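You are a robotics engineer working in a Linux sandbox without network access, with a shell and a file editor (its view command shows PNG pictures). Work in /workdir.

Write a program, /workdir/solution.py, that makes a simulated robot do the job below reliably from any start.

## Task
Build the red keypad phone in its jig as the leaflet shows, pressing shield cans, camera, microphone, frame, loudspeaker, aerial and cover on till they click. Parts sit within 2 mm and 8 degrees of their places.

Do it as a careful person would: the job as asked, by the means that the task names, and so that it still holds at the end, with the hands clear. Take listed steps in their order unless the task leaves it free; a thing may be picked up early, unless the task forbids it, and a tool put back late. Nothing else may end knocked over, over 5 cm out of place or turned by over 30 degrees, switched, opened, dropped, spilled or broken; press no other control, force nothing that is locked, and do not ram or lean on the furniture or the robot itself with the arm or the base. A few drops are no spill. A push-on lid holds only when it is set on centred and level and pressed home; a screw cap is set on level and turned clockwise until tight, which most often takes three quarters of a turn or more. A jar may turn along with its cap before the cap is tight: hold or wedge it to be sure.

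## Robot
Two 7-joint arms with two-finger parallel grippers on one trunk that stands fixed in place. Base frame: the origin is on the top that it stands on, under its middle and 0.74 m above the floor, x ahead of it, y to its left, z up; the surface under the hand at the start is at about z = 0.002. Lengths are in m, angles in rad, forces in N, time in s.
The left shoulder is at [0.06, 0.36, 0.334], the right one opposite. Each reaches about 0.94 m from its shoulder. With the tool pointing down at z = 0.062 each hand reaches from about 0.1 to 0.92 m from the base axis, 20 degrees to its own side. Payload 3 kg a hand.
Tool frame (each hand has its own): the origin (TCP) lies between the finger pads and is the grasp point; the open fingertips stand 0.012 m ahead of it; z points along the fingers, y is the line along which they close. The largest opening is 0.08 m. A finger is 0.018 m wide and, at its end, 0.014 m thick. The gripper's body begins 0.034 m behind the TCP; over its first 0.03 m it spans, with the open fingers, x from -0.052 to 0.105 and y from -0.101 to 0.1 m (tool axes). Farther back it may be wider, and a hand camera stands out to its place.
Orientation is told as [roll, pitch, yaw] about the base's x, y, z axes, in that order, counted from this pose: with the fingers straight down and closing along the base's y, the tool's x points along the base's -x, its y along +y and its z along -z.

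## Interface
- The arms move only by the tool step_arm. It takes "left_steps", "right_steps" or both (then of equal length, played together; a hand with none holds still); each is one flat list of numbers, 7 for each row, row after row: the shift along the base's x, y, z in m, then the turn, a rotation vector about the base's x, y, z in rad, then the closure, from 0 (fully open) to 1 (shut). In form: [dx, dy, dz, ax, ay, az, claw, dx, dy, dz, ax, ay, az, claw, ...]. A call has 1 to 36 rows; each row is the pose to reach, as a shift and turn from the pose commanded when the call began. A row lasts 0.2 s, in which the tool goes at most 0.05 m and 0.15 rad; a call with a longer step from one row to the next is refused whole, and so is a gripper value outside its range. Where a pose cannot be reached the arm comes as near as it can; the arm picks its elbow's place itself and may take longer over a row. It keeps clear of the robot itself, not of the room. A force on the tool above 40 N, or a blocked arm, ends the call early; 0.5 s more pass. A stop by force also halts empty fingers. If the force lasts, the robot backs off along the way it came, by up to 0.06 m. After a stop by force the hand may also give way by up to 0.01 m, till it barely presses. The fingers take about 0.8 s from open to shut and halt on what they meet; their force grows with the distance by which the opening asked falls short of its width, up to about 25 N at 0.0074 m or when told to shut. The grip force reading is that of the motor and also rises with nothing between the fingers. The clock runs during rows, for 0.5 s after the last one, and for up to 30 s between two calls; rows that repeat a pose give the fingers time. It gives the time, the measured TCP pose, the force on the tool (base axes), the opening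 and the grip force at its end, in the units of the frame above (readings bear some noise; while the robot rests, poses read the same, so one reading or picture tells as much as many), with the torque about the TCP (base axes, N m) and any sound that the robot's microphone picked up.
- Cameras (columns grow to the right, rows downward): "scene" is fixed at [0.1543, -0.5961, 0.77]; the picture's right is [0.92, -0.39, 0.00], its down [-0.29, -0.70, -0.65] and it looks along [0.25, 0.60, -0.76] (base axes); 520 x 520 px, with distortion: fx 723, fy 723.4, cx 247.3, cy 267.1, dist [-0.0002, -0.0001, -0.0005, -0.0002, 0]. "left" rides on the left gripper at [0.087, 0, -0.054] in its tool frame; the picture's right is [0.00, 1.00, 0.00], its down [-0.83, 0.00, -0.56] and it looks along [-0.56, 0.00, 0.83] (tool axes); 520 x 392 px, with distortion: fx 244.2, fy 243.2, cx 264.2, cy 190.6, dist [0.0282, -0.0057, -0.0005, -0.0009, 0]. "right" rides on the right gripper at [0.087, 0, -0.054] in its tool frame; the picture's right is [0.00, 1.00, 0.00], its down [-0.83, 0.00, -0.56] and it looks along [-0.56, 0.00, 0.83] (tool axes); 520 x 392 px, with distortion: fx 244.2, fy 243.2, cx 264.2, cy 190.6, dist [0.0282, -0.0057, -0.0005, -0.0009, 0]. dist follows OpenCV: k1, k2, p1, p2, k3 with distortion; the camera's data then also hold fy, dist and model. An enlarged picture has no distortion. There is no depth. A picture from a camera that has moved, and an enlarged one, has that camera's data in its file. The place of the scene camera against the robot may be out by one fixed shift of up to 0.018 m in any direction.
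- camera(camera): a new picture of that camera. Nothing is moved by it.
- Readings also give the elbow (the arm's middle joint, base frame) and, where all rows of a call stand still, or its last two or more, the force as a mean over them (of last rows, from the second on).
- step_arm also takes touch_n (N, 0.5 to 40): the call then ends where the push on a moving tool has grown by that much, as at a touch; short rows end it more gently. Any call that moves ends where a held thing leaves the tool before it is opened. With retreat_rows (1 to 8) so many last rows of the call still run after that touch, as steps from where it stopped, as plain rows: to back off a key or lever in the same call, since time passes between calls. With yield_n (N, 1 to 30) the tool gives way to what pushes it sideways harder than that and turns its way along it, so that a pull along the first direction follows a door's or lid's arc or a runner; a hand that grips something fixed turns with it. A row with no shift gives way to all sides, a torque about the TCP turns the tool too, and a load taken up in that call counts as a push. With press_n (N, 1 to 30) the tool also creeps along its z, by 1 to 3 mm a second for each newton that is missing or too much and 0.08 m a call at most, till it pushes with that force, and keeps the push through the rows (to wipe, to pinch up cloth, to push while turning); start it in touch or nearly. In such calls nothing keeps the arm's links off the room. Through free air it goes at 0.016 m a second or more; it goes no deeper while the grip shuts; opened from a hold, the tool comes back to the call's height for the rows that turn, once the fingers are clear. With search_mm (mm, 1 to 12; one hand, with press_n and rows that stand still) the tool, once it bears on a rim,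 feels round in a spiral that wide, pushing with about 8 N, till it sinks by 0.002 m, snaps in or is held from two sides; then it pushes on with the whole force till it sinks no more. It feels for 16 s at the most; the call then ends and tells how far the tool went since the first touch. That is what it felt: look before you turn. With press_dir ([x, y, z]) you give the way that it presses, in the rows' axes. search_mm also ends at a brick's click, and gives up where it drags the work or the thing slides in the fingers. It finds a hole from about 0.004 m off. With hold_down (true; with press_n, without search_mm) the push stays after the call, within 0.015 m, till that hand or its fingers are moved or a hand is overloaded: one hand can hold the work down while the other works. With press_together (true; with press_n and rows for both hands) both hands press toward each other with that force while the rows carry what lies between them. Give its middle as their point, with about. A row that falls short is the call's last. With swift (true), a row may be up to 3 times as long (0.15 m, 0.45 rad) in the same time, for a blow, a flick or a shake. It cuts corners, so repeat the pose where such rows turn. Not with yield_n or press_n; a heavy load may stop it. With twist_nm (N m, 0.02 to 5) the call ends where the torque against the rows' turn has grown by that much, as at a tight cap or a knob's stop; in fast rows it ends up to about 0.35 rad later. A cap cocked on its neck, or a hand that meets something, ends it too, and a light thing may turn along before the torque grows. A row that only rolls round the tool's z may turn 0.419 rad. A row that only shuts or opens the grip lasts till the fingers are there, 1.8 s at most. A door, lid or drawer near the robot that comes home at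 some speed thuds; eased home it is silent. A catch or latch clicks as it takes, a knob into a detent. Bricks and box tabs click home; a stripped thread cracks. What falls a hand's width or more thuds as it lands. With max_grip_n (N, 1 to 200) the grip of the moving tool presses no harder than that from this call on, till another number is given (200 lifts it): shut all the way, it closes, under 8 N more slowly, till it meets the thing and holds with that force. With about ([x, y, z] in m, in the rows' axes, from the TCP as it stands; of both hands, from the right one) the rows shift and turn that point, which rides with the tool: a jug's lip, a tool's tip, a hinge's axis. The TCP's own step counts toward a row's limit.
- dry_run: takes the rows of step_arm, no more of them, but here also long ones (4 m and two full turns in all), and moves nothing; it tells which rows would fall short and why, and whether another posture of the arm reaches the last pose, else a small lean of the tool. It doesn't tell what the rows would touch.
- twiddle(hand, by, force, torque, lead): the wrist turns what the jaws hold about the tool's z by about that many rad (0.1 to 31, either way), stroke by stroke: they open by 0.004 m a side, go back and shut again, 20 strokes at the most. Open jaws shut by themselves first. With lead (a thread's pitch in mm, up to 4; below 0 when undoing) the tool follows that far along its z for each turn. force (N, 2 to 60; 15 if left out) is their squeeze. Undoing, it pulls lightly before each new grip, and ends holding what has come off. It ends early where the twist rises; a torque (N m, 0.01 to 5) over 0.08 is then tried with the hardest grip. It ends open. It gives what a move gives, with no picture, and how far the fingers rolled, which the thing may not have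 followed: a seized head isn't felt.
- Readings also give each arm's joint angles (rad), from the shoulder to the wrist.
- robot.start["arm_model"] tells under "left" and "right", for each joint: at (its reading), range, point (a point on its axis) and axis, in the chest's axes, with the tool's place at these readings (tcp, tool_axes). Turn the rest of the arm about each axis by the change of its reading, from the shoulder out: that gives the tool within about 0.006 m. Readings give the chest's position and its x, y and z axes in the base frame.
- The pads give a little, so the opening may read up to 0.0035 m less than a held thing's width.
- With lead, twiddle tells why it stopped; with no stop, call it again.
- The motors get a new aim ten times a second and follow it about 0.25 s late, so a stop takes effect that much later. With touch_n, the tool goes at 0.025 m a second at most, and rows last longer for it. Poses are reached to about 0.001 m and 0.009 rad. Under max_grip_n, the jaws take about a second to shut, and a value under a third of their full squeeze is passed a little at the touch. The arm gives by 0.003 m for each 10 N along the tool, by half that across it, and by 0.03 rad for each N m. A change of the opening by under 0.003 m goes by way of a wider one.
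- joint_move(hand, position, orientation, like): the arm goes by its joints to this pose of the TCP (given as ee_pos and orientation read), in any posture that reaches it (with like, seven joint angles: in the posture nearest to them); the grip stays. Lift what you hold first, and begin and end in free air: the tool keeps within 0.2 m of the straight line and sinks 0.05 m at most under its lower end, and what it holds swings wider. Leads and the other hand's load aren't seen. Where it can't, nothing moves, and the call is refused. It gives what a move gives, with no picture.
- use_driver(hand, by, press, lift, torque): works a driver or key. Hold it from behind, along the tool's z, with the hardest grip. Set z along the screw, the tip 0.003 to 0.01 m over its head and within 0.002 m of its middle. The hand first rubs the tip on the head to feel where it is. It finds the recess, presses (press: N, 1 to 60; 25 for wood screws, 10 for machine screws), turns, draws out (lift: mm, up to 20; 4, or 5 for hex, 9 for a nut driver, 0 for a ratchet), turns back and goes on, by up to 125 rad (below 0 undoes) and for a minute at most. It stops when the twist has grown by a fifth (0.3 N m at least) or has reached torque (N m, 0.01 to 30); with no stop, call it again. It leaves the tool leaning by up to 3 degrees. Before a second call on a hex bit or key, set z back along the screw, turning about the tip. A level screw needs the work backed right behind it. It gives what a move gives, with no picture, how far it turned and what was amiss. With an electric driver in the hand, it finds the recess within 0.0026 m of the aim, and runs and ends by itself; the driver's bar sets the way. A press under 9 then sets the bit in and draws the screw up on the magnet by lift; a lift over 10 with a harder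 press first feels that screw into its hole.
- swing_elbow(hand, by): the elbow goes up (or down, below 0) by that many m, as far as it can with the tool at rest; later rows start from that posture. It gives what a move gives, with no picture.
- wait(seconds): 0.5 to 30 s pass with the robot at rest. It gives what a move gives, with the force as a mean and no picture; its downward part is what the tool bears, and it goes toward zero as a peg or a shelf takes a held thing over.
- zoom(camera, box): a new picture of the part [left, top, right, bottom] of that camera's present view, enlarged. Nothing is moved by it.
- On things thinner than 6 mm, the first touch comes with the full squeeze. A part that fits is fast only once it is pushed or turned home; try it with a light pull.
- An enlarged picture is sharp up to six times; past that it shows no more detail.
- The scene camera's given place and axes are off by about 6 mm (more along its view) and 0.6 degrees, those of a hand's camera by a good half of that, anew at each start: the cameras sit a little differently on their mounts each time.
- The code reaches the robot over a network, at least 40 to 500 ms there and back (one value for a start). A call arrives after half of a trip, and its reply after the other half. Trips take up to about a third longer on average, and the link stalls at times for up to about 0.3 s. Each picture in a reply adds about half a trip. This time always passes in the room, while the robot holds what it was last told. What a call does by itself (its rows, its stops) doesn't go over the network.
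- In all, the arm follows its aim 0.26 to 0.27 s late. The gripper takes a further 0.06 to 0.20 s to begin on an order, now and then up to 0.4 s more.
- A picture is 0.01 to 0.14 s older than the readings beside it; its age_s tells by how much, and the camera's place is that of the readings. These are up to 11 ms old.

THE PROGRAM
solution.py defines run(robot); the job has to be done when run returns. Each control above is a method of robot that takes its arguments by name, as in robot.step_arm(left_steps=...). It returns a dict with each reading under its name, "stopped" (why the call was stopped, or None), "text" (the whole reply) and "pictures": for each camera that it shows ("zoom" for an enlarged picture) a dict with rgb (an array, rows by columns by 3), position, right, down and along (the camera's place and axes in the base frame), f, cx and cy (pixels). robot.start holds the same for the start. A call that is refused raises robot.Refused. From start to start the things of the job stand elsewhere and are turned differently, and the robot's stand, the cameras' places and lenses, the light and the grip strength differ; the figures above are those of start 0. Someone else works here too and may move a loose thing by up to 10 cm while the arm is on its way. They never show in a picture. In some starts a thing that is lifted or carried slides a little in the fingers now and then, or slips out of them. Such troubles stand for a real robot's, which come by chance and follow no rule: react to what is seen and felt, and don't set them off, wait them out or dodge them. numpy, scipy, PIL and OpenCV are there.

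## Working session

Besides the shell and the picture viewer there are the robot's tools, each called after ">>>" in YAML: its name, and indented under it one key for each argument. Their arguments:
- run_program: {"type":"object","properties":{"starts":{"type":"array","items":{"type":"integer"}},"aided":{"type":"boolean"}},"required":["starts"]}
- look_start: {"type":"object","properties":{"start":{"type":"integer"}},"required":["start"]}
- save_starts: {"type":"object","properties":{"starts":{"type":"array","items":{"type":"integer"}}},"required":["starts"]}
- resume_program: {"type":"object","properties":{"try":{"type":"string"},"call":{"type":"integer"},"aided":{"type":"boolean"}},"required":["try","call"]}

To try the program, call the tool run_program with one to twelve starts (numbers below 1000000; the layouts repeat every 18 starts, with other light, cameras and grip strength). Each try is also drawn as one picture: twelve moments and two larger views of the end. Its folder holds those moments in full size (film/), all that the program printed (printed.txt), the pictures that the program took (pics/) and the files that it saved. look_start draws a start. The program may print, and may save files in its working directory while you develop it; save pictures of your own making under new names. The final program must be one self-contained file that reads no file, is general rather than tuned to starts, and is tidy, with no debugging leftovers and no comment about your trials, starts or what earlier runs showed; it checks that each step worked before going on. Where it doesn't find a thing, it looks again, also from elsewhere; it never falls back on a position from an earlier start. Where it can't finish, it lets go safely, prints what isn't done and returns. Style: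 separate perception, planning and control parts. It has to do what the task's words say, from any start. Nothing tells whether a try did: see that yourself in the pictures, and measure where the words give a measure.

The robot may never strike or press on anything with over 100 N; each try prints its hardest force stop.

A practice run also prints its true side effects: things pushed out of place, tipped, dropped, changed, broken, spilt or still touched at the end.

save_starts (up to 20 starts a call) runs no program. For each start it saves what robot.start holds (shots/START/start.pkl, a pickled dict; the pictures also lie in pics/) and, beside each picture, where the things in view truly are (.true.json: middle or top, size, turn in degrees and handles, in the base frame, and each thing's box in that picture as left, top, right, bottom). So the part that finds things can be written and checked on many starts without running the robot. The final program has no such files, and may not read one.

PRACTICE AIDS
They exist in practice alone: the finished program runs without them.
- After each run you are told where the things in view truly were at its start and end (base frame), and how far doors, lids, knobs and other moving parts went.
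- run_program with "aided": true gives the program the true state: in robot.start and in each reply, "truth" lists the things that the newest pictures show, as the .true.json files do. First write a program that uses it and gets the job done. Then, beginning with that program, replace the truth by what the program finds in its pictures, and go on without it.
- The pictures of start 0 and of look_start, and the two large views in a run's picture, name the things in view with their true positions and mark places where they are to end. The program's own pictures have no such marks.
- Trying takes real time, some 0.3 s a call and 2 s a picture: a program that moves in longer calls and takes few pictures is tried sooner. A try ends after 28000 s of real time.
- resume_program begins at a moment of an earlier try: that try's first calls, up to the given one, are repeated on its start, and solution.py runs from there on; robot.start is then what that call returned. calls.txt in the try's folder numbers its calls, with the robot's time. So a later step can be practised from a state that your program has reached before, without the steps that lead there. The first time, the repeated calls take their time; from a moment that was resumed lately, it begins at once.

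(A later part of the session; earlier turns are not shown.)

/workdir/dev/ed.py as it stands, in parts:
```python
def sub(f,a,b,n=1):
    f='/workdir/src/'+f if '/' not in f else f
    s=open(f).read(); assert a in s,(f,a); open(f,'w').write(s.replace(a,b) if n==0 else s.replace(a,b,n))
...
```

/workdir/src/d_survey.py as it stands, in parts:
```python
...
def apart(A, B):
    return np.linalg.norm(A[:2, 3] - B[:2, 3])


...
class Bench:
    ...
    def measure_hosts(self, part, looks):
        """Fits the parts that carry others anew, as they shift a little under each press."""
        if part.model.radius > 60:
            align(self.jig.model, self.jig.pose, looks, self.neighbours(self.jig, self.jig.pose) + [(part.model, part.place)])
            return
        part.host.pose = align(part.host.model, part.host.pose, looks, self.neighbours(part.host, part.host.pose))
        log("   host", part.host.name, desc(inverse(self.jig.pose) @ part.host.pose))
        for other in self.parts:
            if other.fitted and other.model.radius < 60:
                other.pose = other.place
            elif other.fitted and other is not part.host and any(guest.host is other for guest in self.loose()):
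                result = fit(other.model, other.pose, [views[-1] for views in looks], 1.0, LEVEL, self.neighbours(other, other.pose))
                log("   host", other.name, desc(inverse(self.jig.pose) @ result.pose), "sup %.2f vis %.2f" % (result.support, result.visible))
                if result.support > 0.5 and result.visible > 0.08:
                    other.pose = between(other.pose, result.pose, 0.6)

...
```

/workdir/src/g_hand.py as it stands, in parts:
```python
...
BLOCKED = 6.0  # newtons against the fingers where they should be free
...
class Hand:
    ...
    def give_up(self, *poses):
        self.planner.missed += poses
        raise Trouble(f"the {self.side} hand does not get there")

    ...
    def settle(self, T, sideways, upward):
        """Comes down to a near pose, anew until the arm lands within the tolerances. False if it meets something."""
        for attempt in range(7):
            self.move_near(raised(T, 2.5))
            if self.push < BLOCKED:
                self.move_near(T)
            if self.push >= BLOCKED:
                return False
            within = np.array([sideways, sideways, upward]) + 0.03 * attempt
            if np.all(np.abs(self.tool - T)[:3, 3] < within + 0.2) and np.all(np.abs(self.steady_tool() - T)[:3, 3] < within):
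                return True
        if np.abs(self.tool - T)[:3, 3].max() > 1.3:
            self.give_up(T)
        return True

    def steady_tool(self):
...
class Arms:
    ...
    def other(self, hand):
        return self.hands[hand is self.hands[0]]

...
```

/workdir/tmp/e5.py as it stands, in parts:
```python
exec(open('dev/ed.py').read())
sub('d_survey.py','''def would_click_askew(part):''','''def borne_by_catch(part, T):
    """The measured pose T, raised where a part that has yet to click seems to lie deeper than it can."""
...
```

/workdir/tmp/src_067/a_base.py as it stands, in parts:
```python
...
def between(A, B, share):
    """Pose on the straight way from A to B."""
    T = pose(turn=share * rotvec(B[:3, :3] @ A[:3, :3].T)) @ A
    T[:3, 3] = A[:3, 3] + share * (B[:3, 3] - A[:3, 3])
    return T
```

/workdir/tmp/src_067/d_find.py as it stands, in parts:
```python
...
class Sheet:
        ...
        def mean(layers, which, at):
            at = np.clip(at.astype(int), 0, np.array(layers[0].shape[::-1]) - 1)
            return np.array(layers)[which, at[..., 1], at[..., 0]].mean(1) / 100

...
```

View /workdir/tmp/a.png

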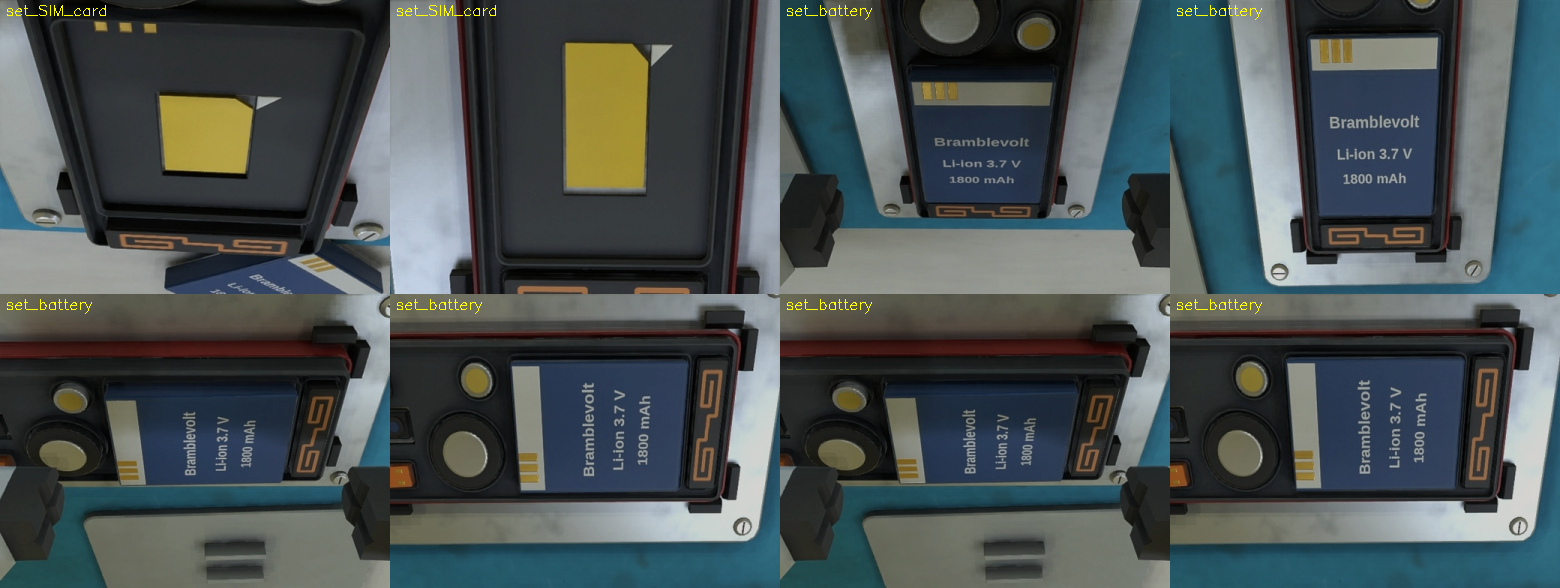

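```bash
cd /workdir && awk '/== circuit board/{c++} /== small shield/{exit} c>=1' runs/073_start93/printed.txt | cut -c1-170 | uniq -c | head -50; awk '/== back cover/{c++} c>=1' runs/073_start77/printed.txt | cut -c1-170 | head -34; cat src/f_plan.py | sed -n 95,286p
```

```text
      1 == circuit board clock 280.5
      1  -- try circuit board None call 263 real 297
      1   plan circuit board 207.76 294.04 13.10 yaw -61.1 tilt 0.0 direct ('left', 0, 'cost 23.5 open 80 turn 0', '12.50 15.00 11.60 yaw 90.0 tilt 0.0')
      4 refused
      1    steep 0.51 0.05 -0.05 -0.00 yaw 0.1 tilt 0.0
      1    found guise 0 207.97 294.11 12.96 yaw -61.0 tilt 0.4 sup 0.79 like 0.92 | None
      1   plan circuit board 208.17 294.07 13.10 yaw -61.2 tilt 0.0 direct ('left', 0, 'cost 21.6 open 80 turn 0', '12.50 15.00 11.60 yaw 90.0 tilt 0.0')
     16 refused
      1 the left hand does not get there
      1 == circuit board clock 356.5
      1  -- try circuit board None call 298 real 350
      1   plan circuit board 208.17 294.07 13.10 yaw -61.2 tilt 0.0 direct ('left', 0, 'cost 21.6 open 80 turn 0', '12.50 15.00 11.60 yaw -90.0 tilt 0.0')
      1    steep 0.59 -0.03 -0.09 -0.00 yaw 0.3 tilt 0.0
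      1     guise 0 0.59 sup 0.79 like 0.86 marks 0.79 corner 0.94 E 0.63 cred 1.0 207.61 294.16 12.46 yaw -60.9 tilt 0.2 
      1     guise 1 0.41 sup 0.80 like 0.75 marks 0.35 corner 0.94 E 0.30 cred 0.8 207.76 294.21 9.90 yaw 119.1 tilt 0.2 
      1    found guise 0 207.61 294.16 12.46 yaw -60.9 tilt 0.2 sup 0.79 like 0.86 | None
      1   plan circuit board 208.09 294.54 13.10 yaw -61.0 tilt 0.0 direct ('left', 0, 'cost 21.8 open 80 turn 0', '12.50 15.00 11.60 yaw -90.0 tilt 0.0')
      1     touch z 10.30 F 0.3
      1    before grip [ 0.13 -0.76 -0.1 ] sup 0.75 F 0.3
      1    held [-0.06  0.6   1.89] [0.33 0.83 0.45] sup 0.50 w 49.40
      1     low None floor 36
      1     low 3 floor 36
      1    held [-0.03 -4.2   0.  ] [-0.29 -0.1  -0.01] sup 0.79 w 49.40
      1    release at [0.   0.   5.63] F 0.0
      1    RESULT circuit board [-0.01 -2.41  1.  ] [-1.23 -0.21 -0.07] misfit 2.44 2.41 sup 0.77 like 0.89 marks 0.79 | None
      1     touch z 21.80 F 3.2
      1     drag z 20.60 F 1.0
      1 == circuit board clock 426.8
      1  -- try circuit board None call 344 real 413
      1    RESULT circuit board [0.66 0.45 0.19] [ 0.13 -0.19 -0.03] misfit 0.81 0.41 sup 0.81 like 0.91 marks 0.81 | None
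== back cover clock 1117.2
 -- try back cover None call 1005 real 1013
  plan back cover 447.17 -76.69 2.00 yaw -3.8 tilt 0.0 direct ('left', 0, 'cost 0.9 open 59 turn 0', '0.00 0.00 16.30 yaw -90.0 tilt 0.0')
   steep 0.67 -0.08 -0.12 0.00 yaw 0.0 tilt 0.0
   found guise 0 447.23 -76.58 2.43 yaw -3.8 tilt 0.9 sup 0.87 like 0.99 | None
  plan back cover 447.22 -77.09 2.00 yaw -3.9 tilt 0.0 direct ('left', 0, 'cost 0.9 open 59 turn 0', '0.00 0.00 16.30 yaw -90.0 tilt 0.0')
   before grip [-0.25  0.11  0.07] sup 0.86 F 0.2
   held [ 0.71 -0.21 -0.37] [0.09 0.09 0.18] sup 0.79 w 53.60
    low 1 floor 50
   held [-0.13 -0.1  -0.14] [-0.01  0.13 -0.01] sup 0.76 w 53.60
   held [ 0.67 -0.05 -0.19] [-0.03  0.09  0.12] sup 0.72 w 53.60
    low 1 floor 50
   held [-0.47  0.23  0.29] [ 0.09 -0.09 -0.15] sup 0.85 w 53.60
   release at [0. 0. 0.] F -1.2
the left hand does not get there
== back cover clock 1170.4
 -- try back cover None call 1056 real 1077
  plan back cover 447.10 -77.30 2.36 yaw -3.8 tilt 0.0 direct ('right', 0, 'cost 2.4 open 59 turn 0', '0.00 0.00 16.30 yaw 90.0 tilt 0.0')
   steep 0.80 -1.66 -0.58 -0.00 yaw -0.0 tilt 0.0
    guise 0 0.80 sup 0.90 like 0.99 marks 0.86 corner 1.00 E 1.09 cred 1.0 445.30 -77.51 1.89 yaw -3.8 tilt 0.0 
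    guise 1 0.74 sup 0.93 like 0.97 marks 0.35 corner 1.00 E 0.66 cred 0.8 445.24 -77.47 1.08 yaw -3.8 tilt 0.0 
   found guise 0 445.30 -77.51 1.89 yaw -3.8 tilt 0.0 sup 0.90 like 0.99 | None
  plan back cover 445.20 -77.50 2.00 yaw -3.8 tilt 0.0 direct ('right', 0, 'cost 0.8 open 59 turn 0', '0.00 0.00 16.30 yaw 90.0 tilt 0.0')
   before grip [-0.05  0.37 -0.08] sup 0.85 F -0.3
   held [-0.05  0.12 -0.21] [0.22 0.04 0.19] sup 0.84 w 53.70
    low 1 floor 50
   held [-0.03  0.1  -0.2 ] [ 0.12 -0.03 -0.21] sup 0.82 w 53.70
   held [-0.12  0.14 -0.35] [-0.15 -0.06  0.07] sup 0.85 w 53.50
    low 1 floor 51
   held [-0.11  0.    0.05] [ 0.05  0.07 -0.21] sup 0.81 w 53.50
   release at [-0. -0.  0.] F -0.6
the right hand does not get there
== back cover clock 1230.6
 -- try back cover None call 1112 real 1147
        balls = np.c_[points, np.zeros(len(points))][None]
        return self.room.distance(points).min() > 0 and gaps(balls, self.stand).min() > 0

    def balls(self, q):
        """Balls (n, k, 4) of the upper arm, of the forearm with the hand, and of the fingers; and the tool poses."""
        points, axes, tools = self.kinematics.forward(q)
        shoulder, upper, elbow, wrist = (points[:, i] for i in (1, 2, 3, 4))

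        def ball(centre, radius):
            return np.c_[centre, np.full(len(centre), radius)]

        def carried(local):
            centres = np.einsum("nij,kj->nki", tools[:, :3, :3], local[:, :3]) + tools[:, None, :3, 3]
            return np.dstack([centres, np.tile(local[:, 3], (len(tools), 1))])

        inner = [ball(joint + side * axes[:, i], 62) for joint, i in ((shoulder, 1), (elbow, 3)) for side in (-60, 60)]
        inner += [ball(shoulder + share * (upper - shoulder), 62) for share in (0.4, 0.7)]
        outer = [ball(wrist + share * (elbow - wrist), 60) for share in (0, 0.55, 0.75)]
        outer += [ball(wrist + share * (elbow - wrist) - 72 * axes[:, 5], 52) for share in (0, 0.25)]
        outer = np.concatenate([np.stack(outer, 1), carried(HAND_BALLS)], axis=1)
        return np.stack(inner, 1), outer, carried(np.vstack([FINGER_BALLS, self.load])), tools

    def body(self, q):
        """The balls that the other arm keeps clear of; it gives the shoulder's housings a wide berth."""
        points, axes, _ = self.kinematics.forward(q)
        housings = [[(*points[0, 1] + side * axes[0, 1] + 30 * UP, 88) for side in (-80, 80)]]
        return np.concatenate([*self.balls(q)[:3], self.stand[:, :9], housings], axis=1) + [0, 0, 0, 10]

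    def clearance(self, q):
        """Clearances (n, 2) from the room and from the robot itself, and the tool poses. A tilted hand needs more room."""
        inner, outer, fingers, tools = self.balls(q)
        whole = np.concatenate([inner, outer, fingers], axis=1)
        room = (self.room.distance(whole[..., :3]) - np.where(whole[..., 3] > 40, 1.15, 1) * whole[..., 3]).min(1)
        room -= 40 * np.maximum(np.arccos(np.clip(-tools[:, 2, 2], -1, 1)) - 0.6, 0)
        room = np.minimum(room, (self.room.over_clutter(outer[..., :3]) - outer[..., 3]).min(1))
        hand = np.concatenate([outer[:, 5:], fingers], axis=1)
        own = [gaps(whole[:, 6:], self.stand), gaps(hand, inner[:, [0, 1, 4, 5]]) + 15,
               gaps(inner[:, 2:], self.stand[:, 9:]), gaps(whole, self.other),
               SELF_MARGIN + 100 * (np.abs(np.atleast_2d(q)[:, None] - self.refused).max(-1).min(1) - 0.2)]
        return np.c_[room - ROOM_MARGIN, np.min(own, axis=0) - SELF_MARGIN], tools

    def postures(self, T):
        """The clear postures that reach T, and how awkward each is."""
        q = self.kinematics.postures(T)
        joint_room = self.kinematics.joint_room(q)
        q, joint_room = q[joint_room > 0.03], joint_room[joint_room > 0.03]
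        if not len(q):
            return q, np.zeros(0)
        clear = self.clearance(q)[0]
        snug = (clear - [0, 12]).min(1)
        elbow = self.kinematics.forward(q)[0][:, 3] - self.kinematics.shoulder
        outward = unit((T[:3, 3] - self.kinematics.shoulder) * [1, 1, 0])
        cost = (np.abs(np.cross(outward, elbow)[:, 2]) / 100 + np.maximum(60 - elbow[:, 2], 0) / 50
                + 4 * np.maximum(1 - joint_room / 0.25, 0) ** 2 + 4 * np.maximum(1 - snug / 35, 0) ** 2 + np.maximum(-snug, 0) / 3
                + 0.5 * np.abs(q[:, 4]) + np.maximum(np.abs(q[:, 2]) - 0.8, 0))
        cost += sum(12 for missed in self.missed if np.all(np.abs(missed - T) < [0.15, 0.15, 0.15, 10]))
        return q[clear.min(1) > 0], cost[clear.min(1) > 0]

    def rate(self, poses, then=()):
        """Postures for the first pose from which the others follow by short moves, and the cost of each.

        The cost includes that of the poses to which a load then goes, best without the wrist turning over.
        """
        q, cost = self.postures(poses[-1])
        for T in poses[-2::-1]:
            if not len(q):
                break
            before, own = self.postures(T)
            step = np.abs(before[:, None] - q).max(-1)
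            onward = np.where(step < 0.45, cost + 3 * step, np.inf).min(1)
            q, cost = before[onward < np.inf], ((own + onward) / 2)[onward < np.inf]
        if len(q) and len(then):
            later, own = self.rate(then)
            cost = cost + (own + 2.5 * np.maximum(np.abs(q[:, None, 4] - later[:, 4]) - 1.2, 0)).min(1, initial=np.inf)
        return q, cost

    def effort(self, poses, then=()):
        return self.rate(poses, then)[1].min(initial=np.inf)

    def is_free(self, start, goal, berth):
        """Whether turning the joints evenly keeps clear, stays high, and keeps near the straight line.

        Away from its ends, the way gives the room a berth.
        """
        turn = np.abs(goal - start).max()
        shares = np.linspace(0, 1, int(turn / 0.025) + 3)[:, None]
        clear, tools = self.clearance(start + shares * (goal - start))
        path = tools[:, :3, 3]
        lowest = path[:, 2] + (tools[:, 2, :3] @ (self.load[:, :3] if len(self.load) else FINGER_CORNERS).T).min(1)
        off_line = np.linalg.norm(path - path[0] - shares * (path[-1] - path[0]), axis=1)
        wanted = np.minimum(clear[0] + 2 * berth * turn * shares, clear[-1] + 2 * berth * turn * (1 - shares))
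        return (np.all(clear > np.minimum(wanted, berth) - 1) and off_line.max() < 150
                and path[:, 2].min() > min(path[[0, -1], 2]) - 40 and lowest.min() > min(*lowest[[0, -1]], TRAVEL_HEIGHT - TIP) - 2.5
                and (-tools[:, 2, 2]).min() > min(-tools[0, 2, 2], -tools[-1, 2, 2], 0.8) - 0.1)

    def is_even(self, start, goal):
        """Whether turning the joints evenly keeps the tool's height and slope."""
        shares = np.linspace(0, 1, 7)[:, None]
        levels = self.kinematics.forward(start + shares * (goal - start))[2][:, 2]
        return np.all(np.abs(levels - levels[0] - shares * (levels[-1] - levels[0])) < [0.03, 0.03, 0.03, 7])

    def waypoints(self, start, goal, spread, count):
        """Clear postures scattered round the way between two others, with the fingers down."""
        found = []
        for share in self.random.uniform(-0.2, 1.2, count).clip(0, 1):
            middle = start + share * (goal - start)
            first, there, last = self.kinematics.forward([start, middle, goal])[2]
            spot = first[:3, 3] + share * (last[:3, 3] - first[:3, 3]) + self.random.normal(0, spread, 3) * [1, 1, 0]
            height = max(spot[2], self.floor + 4) + abs(self.random.normal(0, 1.5 * spread))
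            yaw = yaw_of(there @ FINGERS_DOWN) + self.random.normal(0, spread / 100)
            q, cost = self.postures(tool_down(*spot[:2], height, yaw))
            if len(q):
                found += [q[np.argmin(np.linalg.norm(q - near, axis=1) + 0.15 * cost)] for near in (start, middle, goal)]
        return np.unique(np.reshape(found, (-1, 7)), axis=0)

    def route(self, start, goal, berth, spread, count):
        """The shortest free chain of postures to the goal, over scattered waypoints; None where there is none."""
        nodes = np.vstack([start, goal, *self.visited[:count // 2], self.waypoints(start, goal, spread, count)])
        lengths = np.linalg.norm((nodes[:, None] - nodes) * [1, 1, 1, 1, 1, 1, 0.5], axis=-1)
        lengths = 0.4 + lengths + 0.1 * lengths**2
        free = set()
        for _ in range(4 * count + 1):
            total, onward = dijkstra(lengths, indices=1, return_predecessors=True)
            if np.isinf(total[0]):
                return None
            chain = [0]
            while chain[-1] != 1:
                chain.append(onward[chain[-1]])
            for a, b in zip(chain, chain[1:]):
                if (a, b) not in free and not self.is_free(nodes[a], nodes[b], berth):
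                    lengths[a, b] = lengths[b, a] = np.inf
                    break
                free.add((a, b))
            else:
                return list(nodes[chain[1:]])
        return None

    def even_route(self, start, goals, cost, roundabout):
        """A way to the best of the goals on which a load stays low and level; None where there is none.

        A roundabout one may pass where the forearm stands upright, as only there can the wrist turn over.
        """
        first, last = self.kinematics.forward([start, goals[0]])[2]
        middle = ((first + last)[:3, 3] / 2 - self.kinematics.shoulder) * [1, 1, 0]
        bows = [share * unit(middle) - middle for share in (UPRIGHT_FOREARM - 30, UPRIGHT_FOREARM + 20)] + [60 * unit(middle)]
        detours = itertools.product([np.zeros(3), *bows], (False, True)) if roundabout else [(np.zeros(3), False)]
        found = [self.postures(T) for detour in detours for T in track(first, last, *detour)]
        nodes = np.vstack([start, goals, *(q for q, _ in found)])
        awkward = np.concatenate([[0], cost, *(own for _, own in found)])
        tree = cKDTree(nodes)
        steps = tree.sparse_distance_matrix(tree, 0.38, output_type="coo_matrix")
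        steps.data = (steps.data + 0.01) * (1 + np.minimum(awkward[steps.col], 12) / 4)
        total, before = dijkstra(steps, indices=0, return_predecessors=True)
        total = total[1:len(goals) + 1] + 1.5 * cost
        if np.isinf(total.min()):
            return None
        chain = [1 + total.argmin()]
        while chain[-1]:
            chain.append(before[chain[-1]])
        way = [nodes[chain.pop()]]
        while chain:
            onward = (i for i, q in enumerate(nodes[chain]) if self.is_even(way[-1], q)
                      and self.is_free(way[-1], q, 12 * (i < len(chain) - 2)))
            i = next(onward, None)
            if i is None:
                return None
            way.append(nodes[chain[i]])
            del chain[i:]
        return way[1:]

    def way_to(self, start, poses, then=()):
        """Postures that lead to the first of the poses; None where there are none."""
        goals, cost = self.rate(poses, then)
        if len(self.load) and len(goals):
            for roundabout in (False, True):
                way = self.even_route(start, goals, cost, roundabout)
                log("    low", way and len(way), "floor %.0f" % self.floor)
                if way:
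                    return way
        cost = cost + 0.6 * np.linalg.norm(goals - start, axis=1)
        for _ in range(4):
            if not np.isfinite(cost).any():
                break
            goal = goals[cost.argmin()]
            for search in ((20, 0, 0), (20, 25, 8), (20, 70, 25), (10, 25, 10), (0, 100, 70)):
                way = self.route(start, goal, *search)
                if way:
                    return way
            cost[np.abs(goals - goal).max(1) < 0.3] = np.inf
        return None
```

```bash
cd /workdir && grep -E "host|RESULT (front|inner|circuit|back)|calibrated" runs/073_start77/printed.txt | cut -c1-150; sed -n 1018,1045p runs/073_start77/calls.txt | cut -c1-260
```

```text
calibrated right 11 ('315.19 20.08 2.00 yaw -89.9 tilt 0.0', 'sup 0.81') [0.88 0.74 0.99] [ 3.84 -6.63  1.91] 1.0005 [0.14 0.12 0.11]
calibrated left 11 ('315.10 19.89 2.00 yaw -89.9 tilt 0.0', 'sup 0.79') [-2.72  0.44 -1.75] [ 4.04  0.36 -0.62] 1.0047 [0.16 0.13 0.15]
   RESULT front shell [-0.02  0.45 -0.64] [ 0.04  0.24 -0.19] misfit 0.56 -0.48 sup 0.67 like 0.94 marks 0.87 | None
   host front shell 0.25 0.84 10.00 yaw -0.0 tilt 0.0
   host front shell -0.05 0.32 10.00 yaw -0.0 tilt 0.0
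   host front shell 0.05 0.27 10.00 yaw 0.1 tilt 0.0
   RESULT circuit board [ 0.02 -0.46 -0.08] [-0.3   0.02  0.01] misfit 0.47 0.26 sup 0.84 like 0.91 marks 0.88 | None
   host circuit board 0.40 -0.38 15.00 yaw -0.0 tilt 0.0
   host front shell 0.32 0.24 10.00 yaw 0.0 tilt 0.0 sup 0.71 vis 0.40
   host circuit board 0.24 -0.36 15.00 yaw 0.0 tilt 0.0
   host front shell 0.27 0.25 10.00 yaw -0.0 tilt 0.0 sup 0.72 vis 0.40
   host circuit board 0.23 -0.11 15.00 yaw -0.1 tilt 0.0
   host front shell 0.28 -0.42 10.00 yaw 0.0 tilt 0.0 sup 0.76 vis 0.26
   host circuit board 0.66 -0.37 15.00 yaw -0.1 tilt 0.0
   host front shell 0.36 0.28 10.00 yaw -0.1 tilt 0.0 sup 0.71 vis 0.38
   host circuit board 0.57 0.18 15.00 yaw -0.0 tilt 0.0
   host front shell 0.32 0.86 10.00 yaw 0.2 tilt 0.0 sup 0.72 vis 0.21
   host circuit board 0.55 -0.15 15.00 yaw -0.1 tilt 0.0
   host front shell 0.27 0.53 10.00 yaw 0.2 tilt 0.0 sup 0.72 vis 0.22
   host circuit board 0.81 -0.50 15.00 yaw 0.0 tilt 0.0
   host front shell 0.44 0.11 10.00 yaw -0.1 tilt 0.0 sup 0.74 vis 0.38
   host circuit board 0.69 -0.25 15.00 yaw -0.1 tilt 0.0
   host front shell 0.46 -0.60 10.00 yaw -0.1 tilt 0.0 sup 0.75 vis 0.23
   RESULT inner frame [-0.51  0.84  0.88] [0.4  0.59 0.14] misfit 1.03 1.56 sup 0.63 like 1.00 marks 0.79 | None
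   RESULT inner frame [-0.98  1.27 -0.07] [0.61 0.67 0.29] misfit 1.73 0.86 sup 0.63 like 1.00 marks 0.72 | None
   host inner frame -0.30 0.04 16.10 yaw 0.1 tilt 0.0
   host front shell -0.11 0.58 10.00 yaw 0.0 tilt 0.0 sup 0.75 vis 0.23
   host inner frame -0.45 -0.07 16.10 yaw 0.1 tilt 0.0
   host front shell -0.45 0.73 10.00 yaw -0.2 tilt 0.0 sup 0.74 vis 0.16
   host inner frame -0.29 0.10 16.10 yaw 0.2 tilt 0.0
   host front shell -0.10 0.22 10.00 yaw -0.0 tilt 0.0 sup 0.75 vis 0.22
   host inner frame -0.37 0.20 16.10 yaw 0.2 tilt 0.0
   host front shell -0.13 0.14 10.00 yaw -0.1 tilt 0.0 sup 0.69 vis 0.23
   host inner frame -0.29 0.26 16.10 yaw 0.1 tilt 0.0
   host front shell -0.07 0.26 10.00 yaw 0.0 tilt 0.0 sup 0.70 vis 0.24
   host inner frame -0.48 0.23 16.10 yaw 0.2 tilt 0.0
   host front shell -0.43 0.39 10.00 yaw 0.0 tilt 0.0 sup 0.80 vis 0.20
   host inner frame -0.16 0.67 16.10 yaw 0.4 tilt 0.0
   host front shell -0.40 -0.43 10.00 yaw -0.2 tilt 0.0 sup 0.79 vis 0.10
   host inner frame 0.50 0.69 16.10 yaw 0.2 tilt 0.0
   host front shell 0.25 0.04 10.00 yaw -0.2 tilt 0.0 sup 0.79 vis 0.10
   host inner frame 0.40 1.18 16.10 yaw 0.1 tilt 0.0
   host front shell 0.59 -0.05 10.00 yaw -0.0 tilt 0.0 sup 0.70 vis 0.08
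   host inner frame 0.16 0.53 16.10 yaw 0.2 tilt 0.0
   host front shell 0.64 0.43 10.00 yaw -0.4 tilt 0.0 sup 0.63 vis 0.21
   host inner frame -0.21 0.14 16.10 yaw -0.7 tilt 0.0
   host front shell -0.01 1.86 10.00 yaw -0.7 tilt 0.0 sup 0.67 vis 0.11
   RESULT back cover [-0.31 -1.72  0.52] [-0.23  0.29  0.99] misfit 2.31 0.89 sup 0.90 like 0.98 marks 0.93 | None
   RESULT back cover [-0.01 -0.92  1.02] [ 0.09 -0.04  0.47] misfit 1.21 1.13 sup 0.90 like 0.97 marks 0.94 | None
   RESULT back cover [-0.12 -1.22 -0.29] [0.09 0.06 0.54] misfit 1.56 -0.16 sup 0.85 like 0.97 marks 0.93 | None
1018 1131.2 s zoom
1019 1134.2 s step_arm
1020 1135.1 s joint_move
1021 1136.1 s joint_move
1022 1136.2 s zoom
1023 1139.5 s joint_move
1024 1140.5 s joint_move
1025 1140.6 s zoom
1026 1141.6 s joint_move
1027 1142.5 s joint_move
1028 1143.4 s joint_move
1029 1144.4 s joint_move
1030 1145.3 s joint_move
1031 1146.3 s joint_move
1032 1147.2 s joint_move
1033 1148.2 s joint_move
1034 1149.1 s joint_move
1035 1150.1 s joint_move
1036 1151.0 s joint_move
1037 1152.0 s joint_move
1038 1152.9 s joint_move
1039 1153.8 s joint_move
1040 1154.8 s joint_move
1041 1155.8 s joint_move
1042 1156.7 s joint_move
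1043 1156.9 s zoom
1044 1160.1 s joint_move
1045 1161.1 s joint_move
```

```bash
cd /workdir && cat > tmp/t43.py <<'E'
import glob,re,numpy as np
rows=[]
for f in sorted(glob.glob('runs/0[5-7]*_start*/printed.txt')):
    t=open(f).read()
    if 'RESULT back cover' not in t or 'calibrated' not in t: continue
    sh=[(float(m[1]),float(m[2]),float(m[3])) for m in re.finditer(r'host front shell (\S+) (\S+) \S+ yaw (\S+)',t)]
    fr=[(float(m[1]),float(m[2]),float(m[3])) for m in re.finditer(r'host inner frame (\S+) (\S+) \S+ yaw (\S+)',t)]
    res=re.findall(r'RESULT back cover \[(.*?)\] \[(.*?)\]',t)
    r=np.array(res[-1][0].split(),float); a=np.array(res[-1][1].split(),float)
    r0=np.array(res[0][0].split(),float)
    sh=np.array(sh); fr=np.array(fr)
    cov=sh[-1]+[r[0],r[1],a[2]]
    rows.append((cov,sh[-1],sh.mean(0),np.median(sh[-9:],0),fr[-1],np.median(fr[-6:],0)))
    print(f[5:16],np.round(cov,2),np.round(sh[-1],2),np.round(np.median(sh[-9:],0),2),len(res))
R=np.array(rows)
print('cover',R[:,0].mean(0),R[:,0].std(0))
for i,n in enumerate(['last','mean','med9','frame','framemed'],1):
    d=R[:,0]-R[:,i]; print(n,np.round(d.mean(0),2),np.round(d.std(0),2),np.round(np.abs(d).max(0),2))
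for w in (.3,.5,.7):
    d=R[:,0]-w*R[:,1]; print('w last',w,np.round(d.mean(0),2),np.round(d.std(0),2),np.round(np.abs(d).max(0),2))
    d=R[:,0]-w*R[:,3]; print('w med',w,np.round(d.mean(0),2),np.round(d.std(0),2),np.round(np.abs(d).max(0),2))
E
python tmp/t43.py
```

```text
054_start14 [-0.79 -0.25  0.07] [-0.34 -0.05  0.  ] [-0.31 -0.26  0.  ] 2
054_start18 [ 0.56 -0.11  0.32] [-0.14 -0.46 -0.2 ] [ 0.22 -0.21 -0.2 ] 2
054_start19 [-0.24 -0.53 -0.4 ] [-0.52 -0.43 -0.4 ] [-0.21 -0.37  0.1 ] 2
054_start20 [-0.17  0.14  0.08] [-0.24  0.44  0.1 ] [-0.19  0.28  0.1 ] 2
054_start22 [-0.12 -0.11  0.26] [-0.26 -0.21  0.1 ] [-0.21  0.15  0.1 ] 2
054_start25 [ 0.09  0.14 -1.31] [ 0.14  0.9  -0.3 ] [-0.01  0.05 -0.2 ] 1
055_start23 [ 0.29  0.11 -0.21] [ 0.18 -0.12 -0.1 ] [0.12 0.03 0.2 ] 2
055_start24 [-0.6  -0.43  0.19] [-0.71  0.27  0.1 ] [-0.21  0.27  0.  ] 2
057_start27 [-0.24 -0.43 -0.28] [ 0.15 -0.36 -0.3 ] [-0.03 -0.33 -0.1 ] 2
057_start39 [ 0.56  0.05 -0.51] [ 0.51  0.28 -0.1 ] [ 0.05 -0.15 -0.2 ] 2
057_start48 [ 0.12 -0.86 -0.25] [-0.22 -0.77  0.1 ] [-0.08 -0.05  0.1 ] 2
057_start61 [0.02 0.1  0.36] [-0.45 -0.05  0.  ] [-0.37 -0.42  0.  ] 2
059_start28 [ 0.44 -0.21 -0.25] [0.47 0.18 0.1 ] [0.53 0.11 0.  ] 2
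059_start29 [-0.73 -0.62  0.01] [-0.44 -0.2   0.1 ] [0.13 0.17 0.1 ] 2
059_start31 [ 0.82 -0.07  0.07] [ 0.4  -0.29 -0.1 ] [-0.12 -0.41 -0.1 ] 2
059_start32 [-0.19 -0.49 -0.02] [-0.18 -0.09 -0.  ] [ 0.31 -0.25  0.  ] 2
059_start33 [-0.17 -0.07  0.12] [-0.14  0.4   0.  ] [-0.22  0.27  0.  ] 3
059_start76 [-0.34 -0.06 -0.25] [-0.49 -0.16 -0.  ] [-0.28  0.02  0.  ] 2
060_start36 [ 0.16  0.51 -0.67] [ 0.05  0.85 -0.4 ] [-0.07  0.43 -0.1 ] 2
060_start38 [ 0.17  0.13 -0.33] [-0.26  0.01 -0.1 ] [-0.03 -0.12 -0.1 ] 2
060_start41 [ 0.52 -0.35 -0.51] [ 0.32 -0.34  0.  ] [ 0.09 -0.28 -0.2 ] 2
060_start42 [-0.49 -0.07 -0.2 ] [-0.21  0.3   0.  ] [ 0.16  0.03 -0.1 ] 2
060_start45 [-0.31 -0.32 -0.31] [ 0.07 -0.02 -0.1 ] [ 0.4  -0.02  0.  ] 2
064_start44 [-0.33  0.08  0.16] [ 0.11  0.57 -0.3 ] [ 0.2  -0.13 -0.1 ] 2
064_start46 [-0.59  0.05 -0.11] [-0.05 -0.11 -0.3 ] [ 0.09 -0.3  -0.1 ] 2
064_start47 [-0.41 -0.44 -0.16] [-0.32  0.04  0.  ] [ 0.23 -0.04 -0.1 ] 2
064_start49 [-0.59 -0.46  0.14] [-0.35 -0.06 -0.2 ] [-0.17 -0.09 -0.1 ] 2
064_start50 [-0.27 -0.37 -0.21] [-0.03  0.21 -0.1 ] [-0.18  0.21 -0.1 ] 2
064_start51 [ 0.49  0.43 -0.36] [ 0.55  0.62 -0.  ] [ 0.25 -0.1   0.2 ] 2
065_start53 [ 0.4  -0.29 -0.42] [-0.08  0.1   0.  ] [-0.26 -0.02  0.  ] 2
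065_start54 [ 0.78 -0.73  0.06] [ 0.5  -0.51 -0.  ] [0.04 0.03 0.  ] 2
065_start55 [-0.13 -0.26 -0.8 ] [ 0.27 -0.48 -0.2 ] [0.14 0.24 0.1 ] 2
065_start56 [-0.01  0.06 -0.34] [-0.11 -0.48  0.2 ] [-0.03 -0.47  0.1 ] 2
065_start57 [ 0.4  -0.02  0.1 ] [ 0.15 -0.48 -0.  ] [ 0.09 -0.27 -0.3 ] 2
067_start23 [ 0.15  0.09 -0.19] [-0.04  0.08 -0.2 ] [-0.06  0.14  0.  ] 2
067_start31 [-0.16 -0.09 -0.65] [ 0.43 -0.06 -0.3 ] [ 0.33 -0.17  0.1 ] 2
067_start33 [-0.42 -0.62 -0.08] [-0.7   0.11 -0.  ] [-0.27  0.11  0.  ] 2
073_start77 [-0.13  0.64 -0.16] [-0.01  1.86 -0.7 ] [-0.07  0.22 -0.1 ] 3
073_start78 [-0.5  -0.39 -0.35] [-0.06  0.36  0.  ] [0.09 0.02 0.  ] 2
073_start79 [-0.02 -0.04 -0.21] [-0.06 -0.02 -0.  ] [-0.15 -0.04  0.  ] 2
073_start84 [-0.44 -0.69 -0.35] [ 0.09 -0.69 -0.2 ] [-0.1  -0.44  0.  ] 2
073_start93 [-0.35  0.02 -0.79] [-0.41  0.45 -0.2 ] [-0.16 -0.1   0.  ] 2
073_start94 [ 0.32  0.12 -0.21] [ 0.12  0.03 -0.2 ] [0.19 0.03 0.  ] 2
cover [-0.05697674 -0.15604651 -0.20813953] [0.40690857 0.3257131  0.3254425 ]
last [-0.   -0.19 -0.11] [0.31 0.36 0.32] [0.7  1.22 1.01]
mean [-0.06 -0.16 -0.18] [0.4  0.34 0.31] [0.89 0.81 1.08]
med9 [-0.05 -0.1  -0.18] [0.41 0.36 0.34] [0.94 0.81 1.11]
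frame [-0.02  0.07 -0.11] [0.32 0.57 0.33] [0.74 1.46 1.11]
framemed [-0.02 -0.14 -0.19] [0.37 0.31 0.36] [0.84 0.94 1.16]
w last 0.3 [-0.04 -0.17 -0.18] [0.35 0.26 0.31] [0.7  0.65 1.22]
w med 0.3 [-0.06 -0.14 -0.2 ] [0.4  0.32 0.33] [0.86 0.84 1.25]
w last 0.5 [-0.03 -0.17 -0.16] [0.33 0.25 0.31] [0.63 0.68 1.16]
w med 0.5 [-0.06 -0.13 -0.2 ] [0.4  0.33 0.33] [0.88 0.84 1.21]
w last 0.7 [-0.02 -0.18 -0.14] [0.31 0.27 0.31] [0.66 0.7  1.1 ]
w med 0.7 [-0.05 -0.12 -0.19] [0.4  0.34 0.33] [0.9  0.82 1.17]
```

```bash
cd /workdir && cat > tmp/e1.py <<'E'
exec(open('dev/ed.py').read())
sub('d_survey.py','''                if result.support > 0.5 and result.visible > 0.08:
                    other.pose = between(other.pose, result.pose, 0.6)''','''                if result.support > 0.5 and result.visible > 0.08 and apart(result.pose, other.place) < 1.5:
                    other.pose = between(other.pose, between(other.place, result.pose, 0.7), 0.6)''')
sub('g_hand.py','''        if np.abs(self.tool - T)[:3, 3].max() > 1.3:
            self.give_up(T)
        return True
''','''        near = np.abs(self.tool - T)[:3, 3].max() < 1.3
        if not near and self.push < BLOCKED / 3:
            self.give_up(T)
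        return near
''')
E
python tmp/e1.py; dev/build.sh; grep -n "settle(" src/*.py
```

```text
src/g_hand.py:187:    def settle(self, T, sideways, upward):
src/h_job.py:198:        if not hand.settle(raised(tool, 1.3 * grasp.grounded), 0.6, grasp.leeway):
src/h_job.py:234:            if not any(hand.settle(raised(release(), spare), 0.3, 0.5) for spare in (0, 1.2, 2.4)):
```

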